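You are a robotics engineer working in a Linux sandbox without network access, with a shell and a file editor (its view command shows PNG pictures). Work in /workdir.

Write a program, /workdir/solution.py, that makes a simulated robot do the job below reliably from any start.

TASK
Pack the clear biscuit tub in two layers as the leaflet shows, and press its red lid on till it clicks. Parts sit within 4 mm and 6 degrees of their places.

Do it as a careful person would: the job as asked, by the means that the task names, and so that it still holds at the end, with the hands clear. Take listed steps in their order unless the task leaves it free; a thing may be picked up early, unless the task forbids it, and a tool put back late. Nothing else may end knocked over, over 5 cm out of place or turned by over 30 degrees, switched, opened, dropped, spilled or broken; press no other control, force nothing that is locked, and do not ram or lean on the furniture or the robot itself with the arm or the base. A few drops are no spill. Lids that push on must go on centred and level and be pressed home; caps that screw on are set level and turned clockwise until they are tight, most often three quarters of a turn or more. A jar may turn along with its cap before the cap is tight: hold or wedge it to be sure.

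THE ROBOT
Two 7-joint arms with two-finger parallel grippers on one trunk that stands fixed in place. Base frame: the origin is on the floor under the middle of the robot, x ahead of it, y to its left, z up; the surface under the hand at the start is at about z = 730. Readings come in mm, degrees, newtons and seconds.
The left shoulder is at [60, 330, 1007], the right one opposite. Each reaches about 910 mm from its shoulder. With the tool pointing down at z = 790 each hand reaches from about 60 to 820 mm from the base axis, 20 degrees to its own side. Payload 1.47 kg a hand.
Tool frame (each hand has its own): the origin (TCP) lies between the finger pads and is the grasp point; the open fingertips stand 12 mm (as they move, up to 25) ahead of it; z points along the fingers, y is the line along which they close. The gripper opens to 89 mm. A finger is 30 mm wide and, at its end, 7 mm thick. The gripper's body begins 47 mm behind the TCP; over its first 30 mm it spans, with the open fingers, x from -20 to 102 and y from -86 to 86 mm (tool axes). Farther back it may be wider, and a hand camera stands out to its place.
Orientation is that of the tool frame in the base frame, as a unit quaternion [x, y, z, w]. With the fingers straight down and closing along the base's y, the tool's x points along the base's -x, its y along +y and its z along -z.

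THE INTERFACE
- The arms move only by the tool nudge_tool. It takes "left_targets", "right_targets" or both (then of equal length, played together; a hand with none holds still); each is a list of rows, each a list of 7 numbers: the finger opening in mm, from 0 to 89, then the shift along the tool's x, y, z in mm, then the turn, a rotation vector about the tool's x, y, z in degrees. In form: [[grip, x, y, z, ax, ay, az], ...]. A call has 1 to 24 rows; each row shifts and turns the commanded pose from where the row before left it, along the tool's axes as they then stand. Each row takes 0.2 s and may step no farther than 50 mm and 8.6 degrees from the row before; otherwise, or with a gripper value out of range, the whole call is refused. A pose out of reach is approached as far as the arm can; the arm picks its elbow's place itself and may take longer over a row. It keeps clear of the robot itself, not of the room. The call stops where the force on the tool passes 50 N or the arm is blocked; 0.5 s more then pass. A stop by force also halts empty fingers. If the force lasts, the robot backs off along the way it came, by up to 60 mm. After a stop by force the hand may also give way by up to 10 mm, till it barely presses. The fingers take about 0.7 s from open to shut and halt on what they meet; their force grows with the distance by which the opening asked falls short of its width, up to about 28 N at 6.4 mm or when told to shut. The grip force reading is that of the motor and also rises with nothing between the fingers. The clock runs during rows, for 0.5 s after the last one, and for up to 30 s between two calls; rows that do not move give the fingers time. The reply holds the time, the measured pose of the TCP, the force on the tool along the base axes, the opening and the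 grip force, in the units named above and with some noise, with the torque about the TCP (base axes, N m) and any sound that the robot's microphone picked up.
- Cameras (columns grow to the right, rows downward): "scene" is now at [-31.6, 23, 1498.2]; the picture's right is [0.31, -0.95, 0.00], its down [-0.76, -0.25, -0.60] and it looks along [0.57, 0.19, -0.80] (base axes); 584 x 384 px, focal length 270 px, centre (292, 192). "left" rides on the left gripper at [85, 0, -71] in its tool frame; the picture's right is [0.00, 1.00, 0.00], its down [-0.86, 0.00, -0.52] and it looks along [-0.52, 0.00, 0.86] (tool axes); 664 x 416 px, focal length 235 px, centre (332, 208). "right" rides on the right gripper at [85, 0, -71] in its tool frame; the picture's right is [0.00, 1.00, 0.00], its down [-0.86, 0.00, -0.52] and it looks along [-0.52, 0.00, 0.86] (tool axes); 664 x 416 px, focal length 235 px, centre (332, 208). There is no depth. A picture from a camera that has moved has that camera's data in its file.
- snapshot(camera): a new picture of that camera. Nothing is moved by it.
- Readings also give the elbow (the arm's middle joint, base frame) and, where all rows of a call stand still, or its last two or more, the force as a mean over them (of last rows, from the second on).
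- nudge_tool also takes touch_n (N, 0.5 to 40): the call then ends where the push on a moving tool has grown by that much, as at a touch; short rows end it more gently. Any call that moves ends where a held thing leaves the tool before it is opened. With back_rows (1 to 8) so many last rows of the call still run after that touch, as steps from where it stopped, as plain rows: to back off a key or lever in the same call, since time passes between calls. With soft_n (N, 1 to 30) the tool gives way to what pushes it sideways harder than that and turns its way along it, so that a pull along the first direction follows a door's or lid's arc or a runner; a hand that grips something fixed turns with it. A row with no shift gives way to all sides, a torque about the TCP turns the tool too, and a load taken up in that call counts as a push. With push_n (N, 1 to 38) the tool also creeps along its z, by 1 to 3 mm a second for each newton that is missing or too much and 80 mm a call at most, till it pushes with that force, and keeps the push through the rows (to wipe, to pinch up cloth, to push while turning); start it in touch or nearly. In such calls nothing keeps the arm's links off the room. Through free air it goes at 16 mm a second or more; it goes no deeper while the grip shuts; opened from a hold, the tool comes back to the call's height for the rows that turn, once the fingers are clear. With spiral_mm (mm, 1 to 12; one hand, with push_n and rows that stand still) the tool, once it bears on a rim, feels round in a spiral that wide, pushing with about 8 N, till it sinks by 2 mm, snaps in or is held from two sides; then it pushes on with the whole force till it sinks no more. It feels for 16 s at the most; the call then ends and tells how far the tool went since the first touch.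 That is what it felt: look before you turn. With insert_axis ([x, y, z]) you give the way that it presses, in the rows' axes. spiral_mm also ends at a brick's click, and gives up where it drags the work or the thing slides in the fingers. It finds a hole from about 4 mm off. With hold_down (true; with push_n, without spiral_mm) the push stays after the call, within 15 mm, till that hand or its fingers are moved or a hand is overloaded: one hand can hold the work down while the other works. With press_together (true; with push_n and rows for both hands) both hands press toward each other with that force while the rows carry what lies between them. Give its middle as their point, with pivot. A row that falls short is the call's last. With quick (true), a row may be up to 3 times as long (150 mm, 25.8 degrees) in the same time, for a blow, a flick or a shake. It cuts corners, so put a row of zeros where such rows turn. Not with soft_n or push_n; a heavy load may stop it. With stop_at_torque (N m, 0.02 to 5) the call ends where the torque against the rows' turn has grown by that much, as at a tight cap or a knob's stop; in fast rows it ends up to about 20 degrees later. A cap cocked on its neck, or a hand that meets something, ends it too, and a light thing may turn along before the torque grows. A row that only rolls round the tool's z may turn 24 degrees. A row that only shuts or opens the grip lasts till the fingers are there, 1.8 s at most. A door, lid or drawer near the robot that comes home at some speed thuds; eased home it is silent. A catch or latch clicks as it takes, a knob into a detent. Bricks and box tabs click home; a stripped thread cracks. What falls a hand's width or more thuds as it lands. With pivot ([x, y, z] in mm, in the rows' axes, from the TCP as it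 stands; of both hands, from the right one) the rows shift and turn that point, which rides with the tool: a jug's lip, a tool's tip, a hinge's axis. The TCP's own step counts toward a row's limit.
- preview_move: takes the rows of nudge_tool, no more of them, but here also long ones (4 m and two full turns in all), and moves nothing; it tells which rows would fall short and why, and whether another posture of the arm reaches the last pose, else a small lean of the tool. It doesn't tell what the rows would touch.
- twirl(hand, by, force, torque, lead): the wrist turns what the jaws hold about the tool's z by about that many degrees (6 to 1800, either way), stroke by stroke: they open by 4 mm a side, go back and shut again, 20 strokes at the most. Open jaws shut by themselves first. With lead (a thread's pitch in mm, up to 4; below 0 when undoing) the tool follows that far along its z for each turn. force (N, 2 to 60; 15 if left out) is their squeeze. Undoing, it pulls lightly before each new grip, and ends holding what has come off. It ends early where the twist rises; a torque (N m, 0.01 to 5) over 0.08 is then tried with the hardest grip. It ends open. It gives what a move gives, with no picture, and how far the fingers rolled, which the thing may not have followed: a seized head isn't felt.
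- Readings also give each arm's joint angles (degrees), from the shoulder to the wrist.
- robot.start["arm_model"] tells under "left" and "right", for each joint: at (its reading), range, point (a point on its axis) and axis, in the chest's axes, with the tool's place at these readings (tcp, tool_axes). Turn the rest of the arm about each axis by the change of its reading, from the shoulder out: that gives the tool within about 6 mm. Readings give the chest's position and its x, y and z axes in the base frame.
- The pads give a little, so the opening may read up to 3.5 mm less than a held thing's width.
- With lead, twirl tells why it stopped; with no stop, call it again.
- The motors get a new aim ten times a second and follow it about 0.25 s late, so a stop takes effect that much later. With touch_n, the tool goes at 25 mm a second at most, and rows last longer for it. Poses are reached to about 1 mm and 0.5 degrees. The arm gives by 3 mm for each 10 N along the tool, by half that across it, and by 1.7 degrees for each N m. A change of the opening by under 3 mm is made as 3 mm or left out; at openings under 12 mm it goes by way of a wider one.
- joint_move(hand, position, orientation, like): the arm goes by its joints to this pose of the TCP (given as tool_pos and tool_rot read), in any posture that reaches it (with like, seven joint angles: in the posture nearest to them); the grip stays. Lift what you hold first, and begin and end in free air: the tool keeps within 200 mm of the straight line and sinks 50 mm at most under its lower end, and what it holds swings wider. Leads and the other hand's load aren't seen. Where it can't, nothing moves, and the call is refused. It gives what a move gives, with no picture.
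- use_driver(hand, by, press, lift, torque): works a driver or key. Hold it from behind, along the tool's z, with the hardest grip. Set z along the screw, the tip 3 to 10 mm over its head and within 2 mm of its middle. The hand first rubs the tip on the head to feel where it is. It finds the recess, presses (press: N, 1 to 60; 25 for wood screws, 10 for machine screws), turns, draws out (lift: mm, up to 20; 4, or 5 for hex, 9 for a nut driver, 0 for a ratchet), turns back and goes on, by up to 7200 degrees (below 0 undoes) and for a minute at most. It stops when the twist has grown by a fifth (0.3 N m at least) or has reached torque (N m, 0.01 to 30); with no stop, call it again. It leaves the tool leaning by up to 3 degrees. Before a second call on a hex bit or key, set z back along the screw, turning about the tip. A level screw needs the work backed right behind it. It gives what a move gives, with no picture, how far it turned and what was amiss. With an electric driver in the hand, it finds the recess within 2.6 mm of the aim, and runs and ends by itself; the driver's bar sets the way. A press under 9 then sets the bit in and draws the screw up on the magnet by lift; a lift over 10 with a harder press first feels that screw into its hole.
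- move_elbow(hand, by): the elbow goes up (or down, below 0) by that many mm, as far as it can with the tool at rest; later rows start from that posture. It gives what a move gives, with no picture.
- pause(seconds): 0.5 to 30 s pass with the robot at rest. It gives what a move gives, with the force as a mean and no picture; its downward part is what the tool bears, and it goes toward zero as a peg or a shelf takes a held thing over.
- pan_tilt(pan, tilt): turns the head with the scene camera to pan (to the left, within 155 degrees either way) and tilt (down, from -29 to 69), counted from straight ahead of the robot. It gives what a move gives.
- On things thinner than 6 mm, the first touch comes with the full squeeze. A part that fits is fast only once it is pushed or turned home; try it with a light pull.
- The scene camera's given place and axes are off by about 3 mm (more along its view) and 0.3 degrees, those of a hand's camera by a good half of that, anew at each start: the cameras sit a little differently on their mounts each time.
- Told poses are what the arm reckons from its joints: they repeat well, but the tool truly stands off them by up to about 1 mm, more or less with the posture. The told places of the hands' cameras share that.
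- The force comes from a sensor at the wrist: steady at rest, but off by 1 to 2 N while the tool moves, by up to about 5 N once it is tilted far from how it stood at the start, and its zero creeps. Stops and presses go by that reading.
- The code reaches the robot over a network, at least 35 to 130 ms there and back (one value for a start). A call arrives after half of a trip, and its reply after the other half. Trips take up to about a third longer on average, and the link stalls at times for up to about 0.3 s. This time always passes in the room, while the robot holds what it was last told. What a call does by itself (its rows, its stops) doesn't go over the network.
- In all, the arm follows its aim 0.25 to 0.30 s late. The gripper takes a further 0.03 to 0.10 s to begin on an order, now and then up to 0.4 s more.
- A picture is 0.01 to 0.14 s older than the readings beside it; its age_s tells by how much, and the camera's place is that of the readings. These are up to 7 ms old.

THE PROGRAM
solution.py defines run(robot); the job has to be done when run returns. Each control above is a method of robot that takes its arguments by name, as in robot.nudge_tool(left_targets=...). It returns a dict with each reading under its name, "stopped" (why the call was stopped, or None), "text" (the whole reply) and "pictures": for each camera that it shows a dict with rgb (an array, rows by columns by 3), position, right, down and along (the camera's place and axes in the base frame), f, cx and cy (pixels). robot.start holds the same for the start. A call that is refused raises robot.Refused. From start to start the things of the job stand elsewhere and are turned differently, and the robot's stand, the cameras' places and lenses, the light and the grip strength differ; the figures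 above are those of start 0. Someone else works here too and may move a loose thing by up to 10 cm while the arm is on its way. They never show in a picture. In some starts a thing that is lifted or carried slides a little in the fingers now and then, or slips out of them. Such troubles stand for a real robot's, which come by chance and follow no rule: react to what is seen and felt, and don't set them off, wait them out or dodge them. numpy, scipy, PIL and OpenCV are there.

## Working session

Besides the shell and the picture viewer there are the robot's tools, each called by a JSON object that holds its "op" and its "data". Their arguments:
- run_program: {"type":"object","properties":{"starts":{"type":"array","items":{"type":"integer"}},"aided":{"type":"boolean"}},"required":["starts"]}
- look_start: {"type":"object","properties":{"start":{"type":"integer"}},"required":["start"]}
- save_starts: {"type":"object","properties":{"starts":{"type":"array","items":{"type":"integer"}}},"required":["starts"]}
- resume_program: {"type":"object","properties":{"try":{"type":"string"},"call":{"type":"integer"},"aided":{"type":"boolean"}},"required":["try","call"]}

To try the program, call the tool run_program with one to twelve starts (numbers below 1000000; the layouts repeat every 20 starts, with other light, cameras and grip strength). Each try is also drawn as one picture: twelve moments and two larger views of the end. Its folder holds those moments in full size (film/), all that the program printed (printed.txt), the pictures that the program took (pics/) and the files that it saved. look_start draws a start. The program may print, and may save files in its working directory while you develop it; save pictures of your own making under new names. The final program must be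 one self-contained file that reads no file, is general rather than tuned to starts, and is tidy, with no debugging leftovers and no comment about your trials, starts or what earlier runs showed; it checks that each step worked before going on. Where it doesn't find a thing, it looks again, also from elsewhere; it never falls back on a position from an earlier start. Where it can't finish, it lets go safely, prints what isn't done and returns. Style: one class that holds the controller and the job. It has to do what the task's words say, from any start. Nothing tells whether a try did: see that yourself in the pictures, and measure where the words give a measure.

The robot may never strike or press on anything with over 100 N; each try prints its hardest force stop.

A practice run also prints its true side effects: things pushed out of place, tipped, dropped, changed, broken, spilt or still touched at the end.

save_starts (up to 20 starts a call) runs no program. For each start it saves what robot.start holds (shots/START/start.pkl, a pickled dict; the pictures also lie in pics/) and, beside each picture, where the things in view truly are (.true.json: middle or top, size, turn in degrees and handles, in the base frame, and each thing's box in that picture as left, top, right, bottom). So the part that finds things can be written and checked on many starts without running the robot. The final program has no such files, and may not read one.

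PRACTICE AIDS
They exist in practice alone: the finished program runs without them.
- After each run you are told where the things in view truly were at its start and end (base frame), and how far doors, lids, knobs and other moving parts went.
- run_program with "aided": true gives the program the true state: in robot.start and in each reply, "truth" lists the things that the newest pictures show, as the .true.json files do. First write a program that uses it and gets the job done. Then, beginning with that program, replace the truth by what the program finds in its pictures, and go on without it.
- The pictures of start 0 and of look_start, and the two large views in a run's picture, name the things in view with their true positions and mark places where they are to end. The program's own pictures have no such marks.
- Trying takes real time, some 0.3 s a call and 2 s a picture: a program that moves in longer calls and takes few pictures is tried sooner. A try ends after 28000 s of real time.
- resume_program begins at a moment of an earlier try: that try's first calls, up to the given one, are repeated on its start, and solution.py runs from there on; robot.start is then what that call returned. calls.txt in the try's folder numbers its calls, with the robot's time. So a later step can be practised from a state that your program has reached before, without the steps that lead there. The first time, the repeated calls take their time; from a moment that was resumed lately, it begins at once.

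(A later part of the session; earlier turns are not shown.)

{"op": "run_program", "data": {"starts": [1,2,4,6,7,9], "aided": true}}

```text
start 1: the program ran to its end; ended at 593 s after 371 calls; force stops 0; side effects: none; picture: runs/025_start1/film.png
truly, at the start (base frame, mm): biscuit tub middle [563.0, 7.0, 761.0], turned -94.0 degrees; well insert middle [451.0, 213.0, 744.0], turned 72.0 degrees; ribbed insert middle [607.0, 212.0, 741.0], turned 85.0 degrees; pineapple biscuit middle [470.0, -209.0, 745.0], turned 90.0 degrees; pineapple biscuit middle [470.0, -268.0, 745.0], turned 130.0 degrees; pineapple biscuit middle [471.0, -327.0, 745.0], turned 170.0 degrees; pineapple biscuit middle [411.0, -209.0, 745.0], turned -150.0 degrees; pineapple biscuit middle [411.0, -268.0, 745.0], turned -110.0 degrees; pineapple biscuit middle [412.0, -327.0, 745.0], turned -70.0 degrees; cheese stick middle [428.0, 53.0, 741.0], turned -84.0 degrees; cheese stick middle [429.0, 6.0, 741.0], turned -93.0 degrees; cheese stick middle [429.0, -41.0, 741.0], turned -86.0 degrees; cheese stick middle [430.0, -88.0, 741.0], turned -95.0 degrees; tub lid middle [586.0, -254.0, 747.0], turned -88.0 degrees; biscuit sheet middle [441.0, -268.0, 734.0], turned -90.0 degrees; cheese stick sheet middle [429.0, -18.0, 734.0], turned -89.0 degrees
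truly, at the end (base frame, mm): biscuit tub middle [564.0, 8.0, 761.0], turned -94.0 degrees; well insert middle [566.0, 8.0, 748.0], turned 86.0 degrees; ribbed insert middle [607.0, 212.0, 741.0], turned 85.0 degrees; pineapple biscuit middle [597.0, 56.0, 748.0], turned 125.0 degrees; pineapple biscuit middle [595.0, 6.0, 748.0], turned 141.0 degrees; pineapple biscuit middle [544.0, 59.0, 748.0], turned 153.0 degrees; pineapple biscuit middle [590.0, -44.0, 748.0], turned 174.0 degrees; pineapple biscuit middle [550.0, -16.0, 750.0], turned -6.0 degrees; pineapple biscuit middle [413.0, -325.0, 745.0], turned -43.0 degrees; cheese stick middle [428.0, 53.0, 741.0], turned -85.0 degrees; cheese stick middle [429.0, 6.0, 741.0], turned -93.0 degrees; cheese stick middle [429.0, -41.0, 741.0], turned -86.0 degrees; cheese stick middle [430.0, -88.0, 741.0], turned -95.0 degrees; tub lid middle [586.0, -254.0, 747.0], turned -88.0 degrees; measuring cup middle [442.0, 532.0, 750.0], turned -102.0 degrees; measuring cup middle [315.0, 533.0, 750.0], turned -96.0 degrees
T 22 Trouble: the well insert slipped out of the fingers.
T 101 Trouble: the pineapple biscuit slipped out of the fingers.
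T 155 Trouble: the pineapple biscuit isn't where it was.
T 205 Trouble: the pineapple biscuit catches above its place.
T 258 Trouble: the pineapple biscuit catches above its place.
T 313 Trouble: the pineapple biscuit catches above its place.
T 366 Trouble: the pineapple biscuit catches above its place.
T 366 Not done: the pineapple biscuit could not be packed. Not in place: pineapple biscuit, ribbed insert, cheese stick, lid. The lid is not pressed home.
calls 371 pics 131 real 668 robot 593.3 click False

start 2: the program ran to its end; ended at 602 s after 415 calls; force stops 0; side effects: none; picture: runs/025_start2/film.png
truly, at the start (base frame, mm): biscuit tub middle [627.0, 113.0, 761.0], turned 93.0 degrees; well insert middle [484.0, 310.0, 744.0], turned -92.0 degrees; ribbed insert middle [637.0, 340.0, 741.0], turned -104.0 degrees; pineapple biscuit middle [542.0, -80.0, 745.0], turned 88.0 degrees; pineapple biscuit middle [540.0, -139.0, 745.0], turned 128.0 degrees; pineapple biscuit middle [539.0, -198.0, 745.0], turned 168.0 degrees; pineapple biscuit middle [483.0, -78.0, 745.0], turned -152.0 degrees; pineapple biscuit middle [482.0, -137.0, 745.0], turned -112.0 degrees; pineapple biscuit middle [480.0, -196.0, 745.0], turned -72.0 degrees; cheese stick middle [488.0, 178.0, 741.0], turned -81.0 degrees; cheese stick middle [491.0, 131.0, 741.0], turned -90.0 degrees; cheese stick middle [494.0, 85.0, 741.0], turned -83.0 degrees; cheese stick middle [497.0, 38.0, 741.0], turned -92.0 degrees; tub lid middle [660.0, -105.0, 747.0], turned -90.0 degrees; biscuit sheet middle [511.0, -138.0, 734.0], turned -92.0 degrees; cheese stick sheet middle [493.0, 108.0, 734.0], turned -86.0 degrees
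truly, at the end (base frame, mm): biscuit tub middle [627.0, 113.0, 761.0], turned 93.0 degrees; well insert middle [628.0, 112.0, 748.0], turned -87.0 degrees; ribbed insert middle [627.0, 112.0, 774.0], turned 93.0 degrees; cheese stick middle [624.0, 168.0, 773.0], turned -87.0 degrees; cheese stick middle [626.0, 134.0, 773.0], turned -88.0 degrees; cheese stick middle [564.0, 14.0, 737.0], turned 22.0 degrees; cheese stick middle [631.0, 55.0, 773.0], turned -88.0 degrees; tub lid middle [660.0, -105.0, 747.0], turned -90.0 degrees; leaflet middle [829.0, 120.0, 863.0], turned -90.0 degrees; cheese stick sheet middle [493.0, 108.0, 734.0], turned -86.0 degrees; chilled dough roll middle [487.0, -595.0, 759.0], turned 90.0 degrees; six-sided end ring middle [485.0, -480.0, 738.0], turned -90.0 degrees; saucer middle [487.0, -595.0, 736.0], turned 90.0 degrees; plunger knob middle [572.0, -480.0, 744.0], turned 90.0 degrees; biscuit sheet middle [511.0, -138.0, 734.0], turned -92.0 degrees; barrel cap middle [550.0, -385.0, 737.0], turned 90.0 degrees
T 21 Trouble: the well insert slipped out of the fingers.
T 57 Trouble: the pineapple biscuit slipped out of the fingers.
T 162 Trouble: the ribbed insert slipped out of the fingers.
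T 251 Trouble: the cheese stick slipped out of the fingers.
T 313 Trouble: a cheese stick is lost.
T 375 Trouble: a cheese stick is lost.
limit
calls 415 pics 151 real 681 robot 602.0 click False

start 4: the program ran to its end; ended at 517 s after 336 calls; force stops 0; side effects: none; picture: runs/025_start4/film.png
truly, at the start (base frame, mm): biscuit tub middle [580.0, 49.0, 761.0], turned -75.0 degrees; well insert middle [446.0, 277.0, 744.0], turned -83.0 degrees; ribbed insert middle [593.0, 300.0, 741.0], turned -99.0 degrees; pineapple biscuit middle [478.0, -100.0, 745.0], turned 91.0 degrees; pineapple biscuit middle [479.0, -159.0, 745.0], turned 131.0 degrees; pineapple biscuit middle [480.0, -218.0, 745.0], turned 171.0 degrees; pineapple biscuit middle [419.0, -101.0, 745.0], turned -149.0 degrees; pineapple biscuit middle [420.0, -160.0, 745.0], turned -109.0 degrees; pineapple biscuit middle [422.0, -219.0, 745.0], turned -69.0 degrees; cheese stick middle [431.0, 125.0, 741.0], turned -82.0 degrees; cheese stick middle [434.0, 78.0, 741.0], turned -91.0 degrees; cheese stick middle [436.0, 31.0, 741.0], turned -84.0 degrees; cheese stick middle [439.0, -16.0, 741.0], turned -93.0 degrees; tub lid middle [660.0, -283.0, 747.0], turned -167.0 degrees; biscuit sheet middle [450.0, -160.0, 734.0], turned -89.0 degrees; leaflet middle [779.0, 70.0, 863.0], turned -90.0 degrees
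truly, at the end (base frame, mm): biscuit tub middle [604.0, 1.0, 761.0], turned -76.0 degrees; well insert middle [604.0, 0.0, 748.0], turned -76.0 degrees; ribbed insert middle [604.0, 1.0, 774.0], turned 103.0 degrees; cheese stick middle [610.0, -21.0, 773.0], turned -76.0 degrees; cheese stick middle [599.0, 23.0, 773.0], turned -77.0 degrees; cheese stick middle [591.0, 55.0, 773.0], turned -76.0 degrees; cheese stick middle [617.0, -55.0, 773.0], turned -77.0 degrees; tub lid middle [605.0, 1.0, 803.0], turned -76.0 degrees; measuring cup middle [359.0, 537.0, 750.0], turned -84.0 degrees; measuring cup middle [487.0, 535.0, 750.0], turned -90.0 degrees; six-sided end ring middle [435.0, -530.0, 738.0], turned -90.0 degrees; chilled dough roll middle [437.0, -645.0, 759.0], turned 90.0 degrees; measuring cup middle [442.0, 632.0, 750.0], turned -102.0 degrees; measuring cup middle [315.0, 633.0, 750.0], turned -96.0 degrees; plunger knob middle [522.0, -530.0, 744.0], turned 90.0 degrees; barrel cap middle [500.0, -435.0, 737.0], turned 90.0 degrees
T 20 Trouble: the well insert slipped out of the fingers.
T 92 Trouble: the pineapple biscuit slipped out of the fingers.
T 171 Trouble: the ribbed insert slipped out of the fingers.
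T 254 Trouble: the cheese stick slipped out of the fingers.
T 272 Trouble: the tub isn't where it was.
T 305 Trouble: the lid slipped out of the fingers.
The tub is packed and its lid has clicked.
calls 336 pics 94 real 585 robot 517.3 click True

start 6: the program ran to its end; ended at 333 s after 213 calls; force stops 0; side effects: none; picture: runs/025_start6/film.png
truly, at the start (base frame, mm): biscuit tub middle [623.0, 71.0, 761.0], turned -79.0 degrees; well insert middle [510.0, 300.0, 744.0], turned -86.0 degrees; ribbed insert middle [654.0, 302.0, 741.0], turned -84.0 degrees; pineapple biscuit middle [525.0, -134.0, 745.0], turned 86.0 degrees; pineapple biscuit middle [520.0, -193.0, 745.0], turned 126.0 degrees; pineapple biscuit middle [516.0, -252.0, 745.0], turned 166.0 degrees; pineapple biscuit middle [466.0, -130.0, 745.0], turned -154.0 degrees; pineapple biscuit middle [462.0, -188.0, 745.0], turned -114.0 degrees; pineapple biscuit middle [457.0, -247.0, 745.0], turned -74.0 degrees; cheese stick middle [480.0, 106.0, 741.0], turned -83.0 degrees; cheese stick middle [482.0, 59.0, 741.0], turned -92.0 degrees; cheese stick middle [484.0, 12.0, 741.0], turned -85.0 degrees; cheese stick middle [486.0, -35.0, 741.0], turned -94.0 degrees; tub lid middle [668.0, -287.0, 747.0], turned 79.0 degrees; biscuit sheet middle [491.0, -191.0, 734.0], turned -94.0 degrees; cheese stick sheet middle [483.0, 36.0, 734.0], turned -88.0 degrees
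truly, at the end (base frame, mm): biscuit tub middle [623.0, 70.0, 761.0], turned -79.0 degrees; well insert middle [624.0, 70.0, 748.0], turned -79.0 degrees; ribbed insert middle [654.0, 302.0, 741.0], turned -84.0 degrees; pineapple biscuit middle [642.0, 124.0, 748.0], turned 125.0 degrees; pineapple biscuit middle [650.0, 74.0, 748.0], turned 167.0 degrees; pineapple biscuit middle [588.0, 114.0, 748.0], turned -19.0 degrees; pineapple biscuit middle [660.0, 26.0, 748.0], turned -173.0 degrees; pineapple biscuit middle [542.0, 21.0, 744.0], turned 21.0 degrees; pineapple biscuit middle [607.0, 17.0, 748.0], turned -90.0 degrees; cheese stick middle [481.0, 110.0, 741.0], turned -83.0 degrees; cheese stick middle [482.0, 63.0, 741.0], turned -92.0 degrees; cheese stick middle [484.0, 16.0, 741.0], turned -85.0 degrees; cheese stick middle [485.0, -31.0, 741.0], turned -94.0 degrees; tub lid middle [668.0, -287.0, 747.0], turned 79.0 degrees; measuring cup middle [409.0, 537.0, 750.0], turned -84.0 degrees; measuring cup middle [365.0, 633.0, 750.0], turned -96.0 degrees
T 20 Trouble: the well insert slipped out of the fingers.
T 97 Trouble: the pineapple biscuit slipped out of the fingers.
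T 112 Trouble: the pineapple biscuit isn't well between the fingers.
T 134 Trouble: the fingers met something on the way to the pineapple biscuit.
T 180 Trouble: no arm can bring a pineapple biscuit to its place.
T 190 Trouble: the fingers met something on the way to the pineapple biscuit.
T 212 Trouble: the pineapple biscuit isn't well between the fingers.
T 212 Not done: the pineapple biscuit could not be packed. Not in place: pineapple biscuit, ribbed insert, cheese stick, lid. The lid is not pressed home.
calls 213 pics 69 real 370 robot 332.6 click False

start 7: the program ran to its end; ended at 254 s after 146 calls; force stops 0; side effects: none; picture: runs/025_start7/film.png
truly, at the start (base frame, mm): biscuit tub middle [634.0, 51.0, 761.0], turned -92.0 degrees; well insert middle [502.0, 282.0, 744.0], turned -101.0 degrees; ribbed insert middle [650.0, 297.0, 741.0], turned -93.0 degrees; pineapple biscuit middle [513.0, -111.0, 745.0], turned 88.0 degrees; pineapple biscuit middle [511.0, -170.0, 745.0], turned 128.0 degrees; pineapple biscuit middle [509.0, -229.0, 745.0], turned 168.0 degrees; pineapple biscuit middle [454.0, -109.0, 745.0], turned -152.0 degrees; pineapple biscuit middle [452.0, -168.0, 745.0], turned -112.0 degrees; pineapple biscuit middle [451.0, -227.0, 745.0], turned -72.0 degrees; cheese stick middle [501.0, 121.0, 741.0], turned -87.0 degrees; cheese stick middle [500.0, 74.0, 741.0], turned -96.0 degrees; cheese stick middle [498.0, 27.0, 741.0], turned -89.0 degrees; cheese stick middle [496.0, -20.0, 741.0], turned -98.0 degrees; tub lid middle [673.0, -197.0, 747.0], turned -68.0 degrees; biscuit sheet middle [482.0, -169.0, 734.0], turned -92.0 degrees; barrel cap middle [550.0, -435.0, 737.0], turned 90.0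 degrees
truly, at the end (base frame, mm): biscuit tub middle [635.0, 49.0, 761.0], turned -92.0 degrees; well insert middle [635.0, 49.0, 748.0], turned -92.0 degrees; ribbed insert middle [650.0, 297.0, 741.0], turned -93.0 degrees; pineapple biscuit middle [665.0, 96.0, 748.0], turned 116.0 degrees; pineapple biscuit middle [661.0, -3.0, 748.0], turned 121.0 degrees; pineapple biscuit middle [610.0, 99.0, 748.0], turned -24.0 degrees; pineapple biscuit middle [663.0, 47.0, 748.0], turned -154.0 degrees; pineapple biscuit middle [505.0, 0.0, 745.0], turned 10.0 degrees; pineapple biscuit middle [605.0, -1.0, 748.0], turned -72.0 degrees; cheese stick middle [501.0, 121.0, 741.0], turned -87.0 degrees; cheese stick middle [500.0, 74.0, 741.0], turned -96.0 degrees; cheese stick middle [498.0, 27.0, 741.0], turned -89.0 degrees; cheese stick middle [496.0, -22.0, 741.0], turned -100.0 degrees; tub lid middle [673.0, -197.0, 747.0], turned -68.0 degrees; measuring cup middle [409.0, 537.0, 750.0], turned -84.0 degrees; measuring cup middle [365.0, 633.0, 750.0], turned -96.0 degrees
T 20 Trouble: the well insert slipped out of the fingers.
T 102 Trouble: the pineapple biscuit slipped out of the fingers.
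T 137 Trouble: no arm can bring a pineapple biscuit to its place.
T 139 Trouble: no arm can bring a pineapple biscuit to its place.
T 141 Trouble: no arm can bring a pineapple biscuit to its place.
T 143 Trouble: no arm can bring a pineapple biscuit to its place.
T 145 Trouble: no arm can bring a pineapple biscuit to its place.
T 145 Not done: the pineapple biscuit could not be packed. Not in place: pineapple biscuit, ribbed insert, cheese stick, lid. The lid is not pressed home.
calls 146 pics 43 real 314 robot 254.4 click False

start 9: the program ran to its end; ended at 496 s after 351 calls; force stops 0; side effects: none; picture: runs/025_start9/film.png
truly, at the start (base frame, mm): biscuit tub middle [624.0, 190.0, 761.0], turned -85.0 degrees; well insert middle [493.0, 412.0, 744.0], turned -74.0 degrees; ribbed insert middle [637.0, 379.0, 741.0], turned -90.0 degrees; pineapple biscuit middle [541.0, -4.0, 745.0], turned 87.0 degrees; pineapple biscuit middle [537.0, -63.0, 745.0], turned 127.0 degrees; pineapple biscuit middle [534.0, -122.0, 745.0], turned 167.0 degrees; pineapple biscuit middle [482.0, -1.0, 745.0], turned -153.0 degrees; pineapple biscuit middle [479.0, -60.0, 745.0], turned -113.0 degrees; pineapple biscuit middle [475.0, -118.0, 745.0], turned -73.0 degrees; cheese stick middle [461.0, 260.0, 741.0], turned -83.0 degrees; cheese stick middle [463.0, 213.0, 741.0], turned -92.0 degrees; cheese stick middle [464.0, 166.0, 741.0], turned -85.0 degrees; cheese stick middle [466.0, 119.0, 741.0], turned -94.0 degrees; tub lid middle [655.0, -47.0, 747.0], turned -91.0 degrees; cheese stick sheet middle [464.0, 189.0, 734.0], turned -88.0 degrees; biscuit sheet middle [508.0, -61.0, 734.0], turned -93.0 degrees
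truly, at the end (base frame, mm): biscuit tub middle [624.0, 189.0, 761.0], turned -85.0 degrees; well insert middle [624.0, 189.0, 748.0], turned -85.0 degrees; ribbed insert middle [638.0, 384.0, 741.0], turned -91.0 degrees; pineapple biscuit middle [648.0, 243.0, 748.0], turned 121.0 degrees; pineapple biscuit middle [653.0, 192.0, 748.0], turned 131.0 degrees; pineapple biscuit middle [602.0, 137.0, 748.0], turned -172.0 degrees; pineapple biscuit middle [657.0, 141.0, 748.0], turned -153.0 degrees; pineapple biscuit middle [593.0, 237.0, 748.0], turned 41.0 degrees; pineapple biscuit middle [596.0, 187.0, 748.0], turned 78.0 degrees; cheese stick middle [461.0, 260.0, 741.0], turned -83.0 degrees; cheese stick middle [463.0, 213.0, 741.0], turned -92.0 degrees; cheese stick middle [464.0, 166.0, 741.0], turned -85.0 degrees; cheese stick middle [466.0, 119.0, 741.0], turned -94.0 degrees; tub lid middle [655.0, -47.0, 747.0], turned -91.0 degrees; chilled dough roll middle [487.0, -545.0, 759.0], turned 90.0 degrees; measuring cup middle [409.0, 637.0, 750.0], turned -84.0 degrees
T 19 Trouble: the well insert slipped out of the fingers.
T 94 Trouble: the pineapple biscuit isn't where it was.
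T 134 Trouble: the pineapple biscuit slipped out of the fingers.
T 158 Trouble: the pineapple biscuit isn't seen in its place.
T 226 Trouble: a pineapple biscuit is lost.
T 288 Trouble: a pineapple biscuit is lost.
T 350 Trouble: a pineapple biscuit is lost.
T 350 Not done: the pineapple biscuit could not be packed. Not in place: pineapple biscuit, ribbed insert, cheese stick, lid. The lid is not pressed home.
calls 351 pics 145 real 541 robot 495.6 click False
```

```bash
cd /workdir && ls && wc -l src/*.py && cat build.sh && cat src/a_head.py
```

```text
__pycache__
build.sh
dev
pics
runs
shots
solution.py
src
src_v1
start0
  121 src/a_head.py
  360 src/b_vision.py
  191 src/c_plan.py
  610 src/d_job.py
 1282 total
#!/bin/bash
# build.sh final | build.sh [drops [frac [seed [limit]]]]
cd /workdir; cat src/a_head.py src/b_vision.py src/c_plan.py src/d_job.py > solution.py
if [ "$1" != final ]; then printf '\n_DROPS=%s\n_FRAC=%s\n_SEED=%s\n_LIMIT=%s\n' "${1:-[[]]}" "${2:-(0.15,1)}" "${3:-0}" "${4:-400}" >> solution.py; cat dev/hooks.py >> solution.py; fi
python3 -m py_compile solution.py && wc -l solution.py
"""Packs the biscuit tub in two layers and presses its lid on.

Units are mm, degrees and newtons. A pose is a 4x4 matrix in the base frame. A part's own frame has its
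origin under its middle, x along its long side and z up.
"""
from dataclasses import dataclass
from functools import lru_cache
from itertools import combinations, product
from types import SimpleNamespace as Record

import cv2
import numpy as np
from scipy.optimize import differential_evolution
from scipy.spatial.transform import Rotation

TABLE = 730.0
UP = np.array([0.0, 0.0, 1.0])


# ---------------------------------------------------------------- geometry

def pose(x=0.0, y=0.0, z=0.0, yaw=0.0):
    c, s = np.cos(np.radians(yaw)), np.sin(np.radians(yaw))
    return np.array([[c, -s, 0, x], [s, c, 0, y], [0, 0, 1, z], [0, 0, 0, 1.0]])


def twist(step):
    """The pose made of a shift and a rotation vector."""
    T = pose(*step[:3])
    T[:3, :3] = Rotation.from_rotvec(step[3:], degrees=True).as_matrix()
    return T


def between(A, B):
    """The shift and rotation vector that lead from A to B, in A's axes."""
    D = np.linalg.inv(A) @ B
    return np.r_[D[:3, 3], Rotation.from_matrix(D[:3, :3]).as_rotvec(degrees=True)]


def apply(T, points):
    return np.asarray(points, float) @ T[:3, :3].T + T[:3, 3]


def shifted(T, x=0.0, y=0.0, z=0.0):
    return pose(x, y, z) @ T


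def yaw_of(T):
    return np.degrees(np.arctan2(T[1, 0], T[0, 0]))


def tilt_of(T):
    return np.degrees(np.arccos(np.clip(abs(T[2, 2]), 0, 1)))


def wrap(angle, period=360.0):
    return (angle + period / 2) % period - period / 2


def hand_pose(point, yaw=0.0, pitch=0.0, roll=0.0):
    """Fingers down. With all angles zero they close along y and the camera is on the robot's side."""
    T = pose(*point)
    T[:3, :3] = Rotation.from_euler('ZYX', [yaw, -pitch, roll], degrees=True).as_matrix() @ np.diag([-1.0, 1, -1])
    return T


def outline(half_x, half_y, radius, step):
    """Points and outward normals round a rectangle with rounded corners."""
    points, normals = [], []
    core = np.array([half_x - radius, half_y - radius])
    for side, sign in enumerate(((1, 1), (-1, 1), (-1, -1), (1, -1))):
        count = max(1, round(np.pi / 2 * radius / step))
        for angle in np.pi / 2 * (side + (np.arange(count) + 0.5) / count):
            normals.append([np.cos(angle), np.sin(angle)])
            points.append(core * sign + radius * np.array(normals[-1]))
        normal = np.round([-np.sin(np.pi / 2 * side), np.cos(np.pi / 2 * side)])
        along, half = np.array([-normal[1], normal[0]]), core[side % 2]
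        count = round(2 * half / step)
        for k in range(count):
            normals.append(normal)
            points.append(normal * (half_x, half_y) + along * half * ((2 * k + 1) / count - 1))
    return np.c_[points, np.zeros(len(points))], np.c_[normals, np.zeros(len(points))]


def box(xs, ys, zs):
    return np.array(list(product(xs, ys, zs)), float)


# ---------------------------------------------------------------- the gripper

def tip_lead(opening):
    """How far the fingertips stand ahead of the TCP."""
    return np.sqrt(55.0 ** 2 - (opening / 2 - 9.0) ** 2) - 30.0


def gripper_pieces(opening):
    """Corners of the convex pieces of the fingers and the gripper's body, in the tool frame."""
    face, tip = opening / 2, tip_lead(opening)
    elbow = min(face + 48, 86)
    link = [(face + 14, tip - 40), (face + 25.5, tip - 52), (elbow, tip - 68), (elbow, -70), (face, tip - 50), (5, -60)]
    finger = [box((-15, 15), (face, face + 7), (tip - 39, tip)),
              box((-8.5, 8.5), (face + 7, face + 13.7), (tip - 41, tip - 7)),
              box((-14, 14), (face, face + 16), (tip - 50, tip - 39)),
              np.array([(x, y, z) for x in (-8, 8) for y, z in link]),
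              np.array([(x, y, z) for x in (-19, 19) for y, z in ((face + 2, tip - 48), (face + 13, tip - 48),
                                                                  (3, -50), (20, -60))])]
    body = np.r_[box((-20, 20), (-53, 53), (-47,)), box((-37, 37), (-53, 53), (-56, -65))]
    return finger + [piece * (1, -1, 1) for piece in finger] + [body]


@lru_cache(maxsize=None)
def gripper_cloud(opening):
    """Points all over the fingers, the body, the camera and the wrist, in the tool frame."""
    points = [box((88,), (-19, 0, 19), (-61,)), box((104,), (-19, 0, 19), (-83,)), box((65,), (-19, 19), (-63,)),
              box((-45, 45), (-45, 45), (-110, -180, -250))]
    for piece in gripper_pieces(opening):
        spacing = 4 if piece[:, 2].max() > -25 else 8
        points += [np.linspace(a, b, int(np.linalg.norm(a - b) / spacing) + 2) for a, b in combinations(piece, 2)]
    points = np.concatenate(points)
    return points[np.unique(np.round(points / 2), axis=0, return_index=True)[1]]
```

```bash
cd /workdir && cat src/b_vision.py
```

```text
# ---------------------------------------------------------------- pictures

# The hand camera's nominal place in the tool frame; its x is the picture's right and its z the line of sight.
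MOUNT = np.array([[0, -0.8559, -0.5171, 85.2], [1, 0, 0, 0], [0, -0.5171, 0.8559, -70.3], [0, 0, 0, 1]])


def table_colour(rgb):
    """The colour of the table, which is the greenest large area in view."""
    pixels = cv2.blur(rgb.astype(np.float32), (5, 5))[::3, ::3].reshape(-1, 3) + 1
    pixels = pixels[pixels[:, 1] > 70]
    hue = np.log(pixels[:, [0, 2]] / pixels[:, [1]])
    low, high = np.percentile(hue[:, 0], (4, 12))
    chosen = (hue[:, 0] >= low) & (hue[:, 0] <= high)
    for _ in range(5):
        chosen = np.linalg.norm(hue - np.median(hue[chosen], axis=0), axis=1) < 0.03
    return np.median(pixels[chosen], axis=0)


def make_view(picture, camera, table):
    """A picture in units of the table's colour, with its camera's pose and its colour channels."""
    image = picture['rgb'].astype(np.float32) / table.astype(np.float32)
    soft = cv2.GaussianBlur(image, (0, 0), 1.2) + 0.02
    warm, blue = np.log(soft[..., 0] / soft[..., 1]), np.log(soft[..., 2] / soft[..., 1])
    bare = (abs(warm) < 0.055) & (abs(blue) < 0.07) & (soft[..., 1] > 0.35)
    level = np.median(soft[..., 1][bare]) if bare.mean() > 0.03 else 1.0
    r, g, b = cv2.split(image / level)
    light = soft[..., 1] / level
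    tints = [cv2.GaussianBlur(np.log((channel + 0.05) / (g + 0.05)), (0, 0), 0.8) for channel in (r, b)]
    return Record(
        camera=camera, f=picture['f'], centre=np.array([picture['cx'], picture['cy']]) - 0.5,
        seen=np.pad(np.ones(np.array(r.shape) - 10, np.uint8), 5), warm=warm, blue=blue, light=light,
        channels={'yellow': (r + g) / 2 - b, 'red': r + b - 2 * g, 'white': b,
                  'dark': -np.maximum(r, g), 'rim': -np.hypot(tints[0] - 0.16, tints[1]),
                  'bright': np.log((r + 2 * g + b) / 4 + 0.05)},
        areas={'table': bare,
               'glass': (abs(warm - 0.02) < 0.09) & (abs(blue) < 0.07) & (light > 0.4) & (light < 1.35),
               'yellow': (blue < -0.45) & (warm > 0.2) & (warm < 0.75) & (light > 0.25),
               'red': (warm > 0.6) & (blue > -0.25),
               'white': (warm > 0.06) & (warm < 0.2) & (abs(blue) < 0.1) & (light > 0.95)})


def project(view, points):
    local = (np.asarray(points, float) - view.camera[:3, 3]) @ view.camera[:3, :3]
    return view.centre + view.f * local[..., :2] / np.maximum(local[..., 2:], 1.0)


def on_plane(view, pixels, height):
    """Where the rays through these pixels meet a level plane."""
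    slopes = (np.asarray(pixels, float) - view.centre) / view.f
    rays = np.concatenate([slopes, np.ones_like(slopes[..., :1])], -1) @ view.camera[:3, :3].T
    eye = view.camera[:3, 3]
    return eye + rays * ((height - eye[2]) / np.minimum(rays[..., 2:], -1e-3))


def sample(image, pixels):
    grid = np.asarray(pixels, np.float32)
    flat = grid if grid.ndim == 3 else grid.reshape(1, -1, 2)
    return cv2.remap(image.astype(np.float32, copy=False), flat, None, cv2.INTER_LINEAR).reshape(grid.shape[:-1])


def hide(view, pieces, margin=3):
    """A copy of the view in which what lies behind these convex pieces counts as unseen."""
    cover = np.zeros_like(view.seen)
    for piece in pieces:
        cv2.fillConvexPoly(cover, cv2.convexHull(np.round(project(view, piece)).astype(np.int32)), 1)
    cover = cv2.dilate(cover, np.ones((2 * margin + 1,) * 2, np.uint8))
    return Record(**{**vars(view), 'seen': view.seen & (1 - cover)})


# ---------------------------------------------------------------- fitting outlines

def contour(shape, T, eye):
    """The points of a shape that form its outline as seen from the eye, with their normals, in its own frame."""
    if shape.profile is None:
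        return shape.points, shape.normals
    eye = apply(np.linalg.inv(T), eye)
    inward = np.sum((eye - shape.points) * shape.normals, axis=1)
    angles = np.arctan2(shape.profile[:, 0] - inward[:, None], eye[2] - shape.profile[:, 1])
    chosen = shape.profile[np.argmax(angles, axis=1)]
    points = shape.points + shape.normals * chosen[:, :1] + np.outer(chosen[:, 1], (0, 0, 1))
    # Seen at a flat angle, the tub's far rim is lost among reflections.
    keep = angles.max(axis=1) < np.radians(38 if shape.channel == 'rim' else 180)
    return points[keep], shape.normals[keep]


def probe(view, shape, T, reach):
    """Edge strength across the outline, within reach pixels, and how the outline moves with the pose."""
    points, normals = contour(shape, T, view.camera[:3, 3])
    tangents = getattr(shape, 'tangents', np.cross((0, 0, 1), normals))
    pixels = project(view, apply(T, points))
    along = project(view, apply(T, points + 0.1 * tangents)) - pixels
    along /= np.linalg.norm(along, axis=1, keepdims=True) + 1e-9
    across = along[:, ::-1] * (1, -1)
    across *= np.sign(np.sum(across * (project(view, apply(T, points + 0.1 * normals)) - pixels), axis=1))[:, None]
    motion = np.stack([np.sum((project(view, apply(T @ twist(step), points)) - pixels) * across, axis=1) / 0.01
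                       for step in 0.01 * np.eye(6)], axis=1)
    offsets = np.arange(-reach, reach + 0.1, 0.25)
    grid = pixels[:, None] + offsets[:, None] * across[:, None]

    def at(channel, shift):
        return np.mean([sample(view.channels[channel], grid + shift * across[:, None] + k * along[:, None])
                        for k in (-2, 0, 2)], axis=0)

    def line(channel, width, contrast):
        middle, inside, outside = at(channel, 0) / contrast, at(channel, -width) / contrast, at(channel, width) / contrast
        rise = np.minimum(middle - (inside + outside) / 2, 2 * (middle - np.maximum(inside, outside)) + 0.5)
        return 2 * np.tanh(rise / 2)

    if shape.channel == 'rim':
        strength = 0.7 * (line('rim', 3.5, 0.015) + line('bright', 2.0, 0.05))
    elif shape.channel == 'ridge':
        strength = (at('bright', 0) - np.maximum(at('bright', -2.2), at('bright', 2.2))) / 0.06
    else:
        strength = sum(at(shape.channel, -k) - at(shape.channel, k) for k in (0.5, 1.5)) / 0.3
    seen = sample(view.seen, grid) > 0.99
    return Record(offsets=offsets, strength=strength * seen, motion=motion, seen=seen[:, len(offsets) // 2],
                  points=points, normals=normals)


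def sweep(view, shape, T, motions):
    """The pose near T whose outline lies on the strongest edges; each of the motions is tried up to its full size either way."""
    edges = probe(view, shape, T, 0)
    if not edges.seen.any():
        return T
    travels = abs(edges.motion[edges.seen] @ np.transpose(motions)).max(axis=0)
    steps = np.array(list(product(*[np.linspace(-1, 1, 2 * min(int(np.ceil(travel)), 12) + 1) * (travel > 0)
                                    for travel in travels]))) @ motions
    moves = steps @ edges.motion.T
    edges = probe(view, shape, T, min(np.ceil(abs(moves[:, edges.seen]).max()) + 1, 70))
    columns = np.clip(np.round((moves - edges.offsets[0]) * 4), 0, len(edges.offsets) - 1).astype(int)
    support = cv2.dilate(np.tanh(np.maximum(edges.strength, 0) / 2), np.ones((1, 5), np.uint8))
    votes = support[np.arange(len(support)), columns].sum(axis=1)
    return T @ twist(steps[np.argmax(votes - 0.1 * np.linalg.norm(steps, axis=1))])


def fit(views, shape, T, spread):
    """Moves the pose T until the shape's outline lies on the edges in these views.

    spread is the doubt in each of the six degrees of freedom. The result holds the pose, the share of the visible
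    outline that has an edge, and the doubt that remains.
    """
    start, prior = T, np.diag(1 / np.square(np.maximum(spread, 1e-3)))
    for reach in (4, 3, 2, 2):
        probes = [probe(view, shape, T, reach) for view in views]
        offsets = probes[0].offsets
        strength, motion, seen, normals = (np.concatenate([getattr(edges, name) for edges in probes])
                                           for name in ('strength', 'motion', 'seen', 'normals'))
        peak = np.argmax(strength * np.exp(-0.5 * (offsets / reach) ** 2), axis=1)
        near = abs(offsets - offsets[peak][:, None]) <= 1.5
        top = (strength * near).max(axis=1)
        hump = np.maximum(strength - 0.75 * top[:, None], 0) * near
        error = hump @ offsets / (hump.sum(axis=1) + 1e-9)
        found = seen & (top > 0.4) & (abs(error) < reach - 0.3)
        step, known = np.zeros(6), between(start, T)
        for width in (reach, reach / 2, 0.7, 0.5, 0.5):
            left = error - motion @ step
            weight = found * np.minimum(top, 1) / (1 + (left / width) ** 2) ** 2
            normal = (motion.T * weight) @ motion + prior
            step = np.linalg.solve(normal, (motion.T * weight) @ error - prior @ known)
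        T = T @ twist(step)
    good, facing = found * (abs(left) < 1.0) * np.minimum(top, 1), normals[:, :2] ** 2
    return Record(pose=T, share=good.sum() / max(seen.sum(), 1), both=min(good @ facing / np.maximum(seen @ facing, 8)), visible=seen.mean(),
                  doubt=np.sqrt(np.diag(np.linalg.inv(normal))), dbg=(probes, left, found))


def solid(half_x, half_y, radius, profile, channel, step=3.0):
    """A part's shape: its plan, and its profile as (outward offset, height) pairs."""
    points, normals = outline(half_x, half_y, radius, step)
    return Record(half=np.array([half_x, half_y]), radius=radius, points=points, normals=normals,
                  profile=np.array(profile, float), channel=channel)


SHAPES = {
    'tub': solid(82.5, 57.5, 9, [(0, 60.3)], 'rim'),
    'wells': solid(79.4, 54.4, 9.5, [(0, 0.5), (0, 1.7)], 'yellow'),
    'ribs': solid(79.3, 54.3, 9.5, [(0, 1.4), (0, 2.2)], 'white'),
    'lid': solid(87.5, 62.5, 12.5, [(0, 4.2), (0, 9.3), (-1, 10.3)], 'red'),
    'biscuit': solid(15, 15, 15, [(-1.8, 0), (-0.9, 3), (-0.5, 7), (-1.3, 12), (-3.7, 16), (-7.5, 19.2), (-12, 21)],
                     'yellow', 2.0),
    'stick': solid(29.1, 7.5, 4, [(0, 0.1), (0, 11.9), (-2, 14.5)], 'yellow', 2.0),
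}


def frame_tops():
    """The middle lines of the ribs that frame the sticks' places on the ribbed insert."""
    points, normals = outline(11, 33.3, 0, 4.0)
    straight = abs(normals).max(axis=1) == 1
    return Record(points=np.concatenate([points[straight] + (x, 0, 5.9) for x in (-56, -23, 23, 56)]),
                  normals=np.tile(normals[straight], (4, 1)), profile=None, channel='ridge')


FRAMES = frame_tops()


def finger_edges(opening):
    """Straight edges of the open fingers that stand out against what lies behind them, in the camera's nominal frame."""
    face, tip = opening / 2, tip_lead(opening)
    edges = [((-14.5, face, tip - 33), (-14.5, face, tip - 5), (0, -1, 0)),
             ((-10, face, tip - 0.5), (11, face, tip - 0.5), (0, -1, 0)),
             ((15, face + 3, tip), (15, face + 6, tip), (0, 0, 1)),
             ((15, face + 7.8, tip - 9), (15, face + 7.8, tip - 2), (0, 1, 0)),
             ((8.5, face + 13.7, tip - 30), (8.5, face + 13.7, tip - 10), (0, 1, 0))]
    rows = []
    for side, (start, end, normal) in product((1, -1), np.array(edges, float)):
        rows += [np.array([point, (end - start) / np.linalg.norm(end - start), normal]) * (1, side, 1)
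                 for point in np.linspace(start, end, 10)]
    points, tangents, normals = np.swapaxes(rows, 0, 1)
    return Record(points=apply(np.linalg.inv(MOUNT), points), tangents=tangents @ MOUNT[:3, :3],
                  normals=normals @ MOUNT[:3, :3], profile=None, channel='dark')


def find_mount(pictures, opening, table):
    """Where a hand's camera truly sits, from where it sees its own open fingers, or None."""
    brightest = {**pictures[0], 'rgb': np.max([picture['rgb'] for picture in pictures], axis=0)}
    view, shape = make_view(brightest, np.eye(4), table), finger_edges(opening)
    result = fit([view], shape, sweep(view, shape, np.eye(4), 5.5 * np.eye(3, 6)), (10, 10, 10, 0.1, 0.1, 0.5))
    return pose(-0.25) @ MOUNT @ np.linalg.inv(result.pose) if result.share > 0.8 else None


# ---------------------------------------------------------------- searching

def plan_distance(points, half, radius=0.0):
    """Signed distance in plan from a rectangle with rounded corners."""
    gap = abs(np.asarray(points, float)[..., :2]) - np.asarray(half) + radius
    return np.linalg.norm(np.maximum(gap, 0), axis=-1) + np.minimum(gap.max(axis=-1), 0) - radius


def candidates(views, kind, height, centre, span):
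    """Level poses at which the pictures have a patch of about the part's colour and plan, the likeliest first."""
    shape = SHAPES[kind]
    cell = 3.0 if shape.half[0] > 50 else 2.0
    xs, ys = (np.arange(c - s, c + s, cell) for c, s in zip(centre, span))

    def from_above(layer, rise):
        points = np.stack(np.meshgrid(xs, ys, height + rise, indexing='ij'), axis=-1)[:, :, 0]
        total, count = 0.0, 0.0
        for view in views:
            pixels = project(view, points)
            total = total + sample(cv2.blur(layer(view) * view.seen.astype(np.float32), (2, 2)), pixels)
            count = count + sample(view.seen, pixels)
        return total / np.maximum(count, 1.0)

    def greyness(view):
        return np.clip(view.warm / 0.03, -1, 1.5) * view.areas['glass']

    def ridges(view):
        rim = view.channels['rim']
        ridge = np.clip((rim - cv2.GaussianBlur(rim, (0, 0), 2.5)) / 0.005, -1.5, 1.5)
        return ridge * cv2.erode(view.areas['glass'].astype(np.uint8), np.ones((7, 7), np.uint8))

    if kind == 'tub':
        terms = [(from_above(lambda view: greyness(view) - ~view.areas['glass'] * 1.0, 4), -99, -4, 0.5),
                 (from_above(greyness, 4), 4, 14, -0.5), (from_above(ridges, 60), -2, 2, 1.0)]
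    else:
        rise = shape.profile[:, 1].mean()
        own = from_above(lambda view: view.areas[shape.channel], rise)
        other = from_above(lambda view: ~view.areas[shape.channel], rise)
        terms = [(own - other, -99, -2, 1.0), (own, 5, 12, -1.0)]
        if shape.half[0] > 50:
            terms.append((from_above(lambda view: view.areas['table'], 0), 5, 12, 0.3))
    size = int((np.linalg.norm(shape.half) + 15) / cell)
    stencil = np.stack(np.meshgrid(*[cell * np.arange(-size, size + 1)] * 2, 0.0, indexing='ij'), axis=-1)[:, :, 0]
    yaws = [0.0] if kind == 'biscuit' else np.arange(0, 180, 3.0 if kind == 'tub' else 6.0)
    scores = []
    for yaw in yaws:
        distance = plan_distance(apply(pose(yaw=-yaw), stencil), shape.half, shape.radius)
        bands = [((distance > low) & (distance < high)).astype(np.float32) for _, low, high, _ in terms]
        scores.append(sum(weight * cv2.filter2D(layer, -1, band / band.sum(), borderType=cv2.BORDER_CONSTANT)
                          for (layer, _, _, weight), band in zip(terms, bands)))
    best, turned = np.max(scores, axis=0), np.argmax(scores, axis=0)
    peaks = np.argwhere((best == cv2.dilate(best, np.ones((11, 11), np.uint8))) & (best > 0.3))
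    peaks = sorted(peaks, key=lambda peak: -best[tuple(peak)])[:6 if shape.half[0] > 50 else 24]
    return [pose(xs[i], ys[j], height, yaws[turned[i, j]]) for i, j in peaks]


def measure(view, kind, T, shift=6.0, turn=4.0):
    """Fits a part that stands level near the pose T."""
    turn = 0.0 if kind == 'biscuit' else turn * (2 if kind == 'stick' else 1)
    spread = np.array([shift, shift, 0.7 if kind in SLOTS else 0.1, 0, 0, turn])
    return fit([view], SHAPES[kind], sweep(view, SHAPES[kind], T, np.diag(spread)[[0, 1, 5]]), spread)


def measure_held(view, kind, H):
    """Fits a part that was gripped at the pose H in the tool frame, and may have slid or swung between the pads."""
    if kind in SEAT:
        slides = np.array([between(H, twist(step) @ H) for step in np.diag((5.0, 0, 9, 0, 9, 0))[[0, 2, 4]]])
        spread = (3, 3, 3, 3, 3, 3)
    else:
        slides, spread = np.array([(0, 0, 9.0, 0, 0, 0)]), (0.6, 0.6, 4, 0, 0, 0 if kind == 'biscuit' else 2)
    T = view.tool @ H
    for size in (1.0, 0.25):
        T = sweep(view, SHAPES[kind], T, slides * size)
    return fit([view], SHAPES[kind], T, spread)


def convincing(result, share=0.62):
    return result.share > share and result.both > share / 2 and result.visible > 0.3 and result.doubt[:2].max() < 1.5


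def locate(views, kind, height, centre, span, share=0.72):
    """The parts of a kind that stand at this height within span of the centre, the best fit first."""
    found = []
    for guess in candidates(views, kind, height, centre, span):
        results = [result for result in (measure(view, kind, guess, 12.0 if kind == 'tub' else 6.0) for view in views)
                   if convincing(result, share)]
        if results:
            found.append(min(results, key=lambda result: result.doubt[:2].max()))
    found.sort(key=lambda result: -result.share)
    return [result for k, result in enumerate(found)
            if all(np.linalg.norm(result.pose[:2, 3] - other.pose[:2, 3]) > 14 for other in found[:k])]


def locate_fallen(views, kind, centre):
    """A part that may lie aslant on other things near the centre, from its patch of colour as seen from several sides."""
    shape = SHAPES[kind]
    rim, normals = (layer[::max(len(shape.points) // 40, 1)] for layer in (shape.points, shape.normals))
    rim = rim + UP * shape.profile[:, 1].mean()
    points = np.concatenate([rim * (0.5, 0.5, 1), rim - 3 * normals, rim + (5 if kind in SEAT else 8) * normals])
    weights = np.repeat([0.5, 0.5, -1], len(rim)) / len(rim) / len(views)
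    patches = [cv2.GaussianBlur((2.0 * view.areas[shape.channel] - 1) * view.seen, (0, 0), 1.5).astype(np.float32)
               for view in views]

    def poses(trials):
        return np.array([twist(np.r_[trial[:5], 0]) @ pose(yaw=trial[5]) for trial in trials])

    def misfit(trials):
        T = poses(trials.T)
        placed = points @ np.swapaxes(T[:, :3, :3], 1, 2) + T[:, None, :3, 3]
        return -sum(sample(patch, project(view, placed)) @ weights for view, patch in zip(views, patches))

    bounds = [(c - 150, c + 150) for c in centre] + [(TABLE - 2, TABLE + RIM + 10), (-40, 40), (-40, 40), (-120, 120)]
    best = differential_evolution(misfit, bounds, popsize=25, maxiter=120, tol=0.002, seed=1, polish=False,
                                  vectorized=True, updating='deferred')
    result = fit(views, shape, poses([best.x])[0], (4, 4, 4, 3, 3, 3))
    result = fit(views, shape, result.pose, (2, 2, 2, 2, 2, 2))
    result.patch = -best.fun
    return result


def table_share(view, kind, T):
    """How much of the ground round a biscuit or stick is bare table."""
    shape = SHAPES[kind]
    pixels = project(view, apply(T, np.concatenate([shape.points + gap * shape.normals for gap in (3, 6)])))
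    ground = sample(view.seen, pixels) * (1 - sample(view.areas['yellow'], pixels))
    return ground @ sample(view.areas['table'], pixels) / max(ground.sum(), 1)


def cloves(view, T, half):
    """Where upright biscuits stand in the plane of T, within half of its origin, going by the dark clove on top of each."""
    xs, ys = (np.arange(-h - 5, h + 5.1, 0.5) for h in half)
    plan = np.stack(np.meshgrid(xs, ys, 22.0, indexing='ij'), axis=-1)[:, :, 0]
    pixels = project(view, apply(T, plan))
    light, warm, seen = (cv2.blur(sample(layer, pixels), (3, 3)) for layer in (view.channels['bright'], view.warm, view.seen))
    ring = np.round(9 * outline(1, 1, 1, 0.5)[0][:, :2]).astype(int)
    light_round, warm_round = (np.array([np.roll(layer, step, axis=(0, 1)) for step in ring]) for layer in (light, warm))
    dot = (light_round.min(axis=0) - light) * np.clip(np.median(warm_round, axis=0) / 0.25 - 0.8, 0, 1) * (seen > 0.99)
    peaks = (dot == cv2.dilate(dot, np.ones((25, 25), np.uint8))) & (dot > 0.25) & np.all(abs(plan[..., :2]) <= half, axis=-1)
    return sorted((Record(pose=T @ pose(*plan[i, j, :2]), share=dot[i, j]) for i, j in np.argwhere(peaks)),
                  key=lambda result: -result.share)
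```

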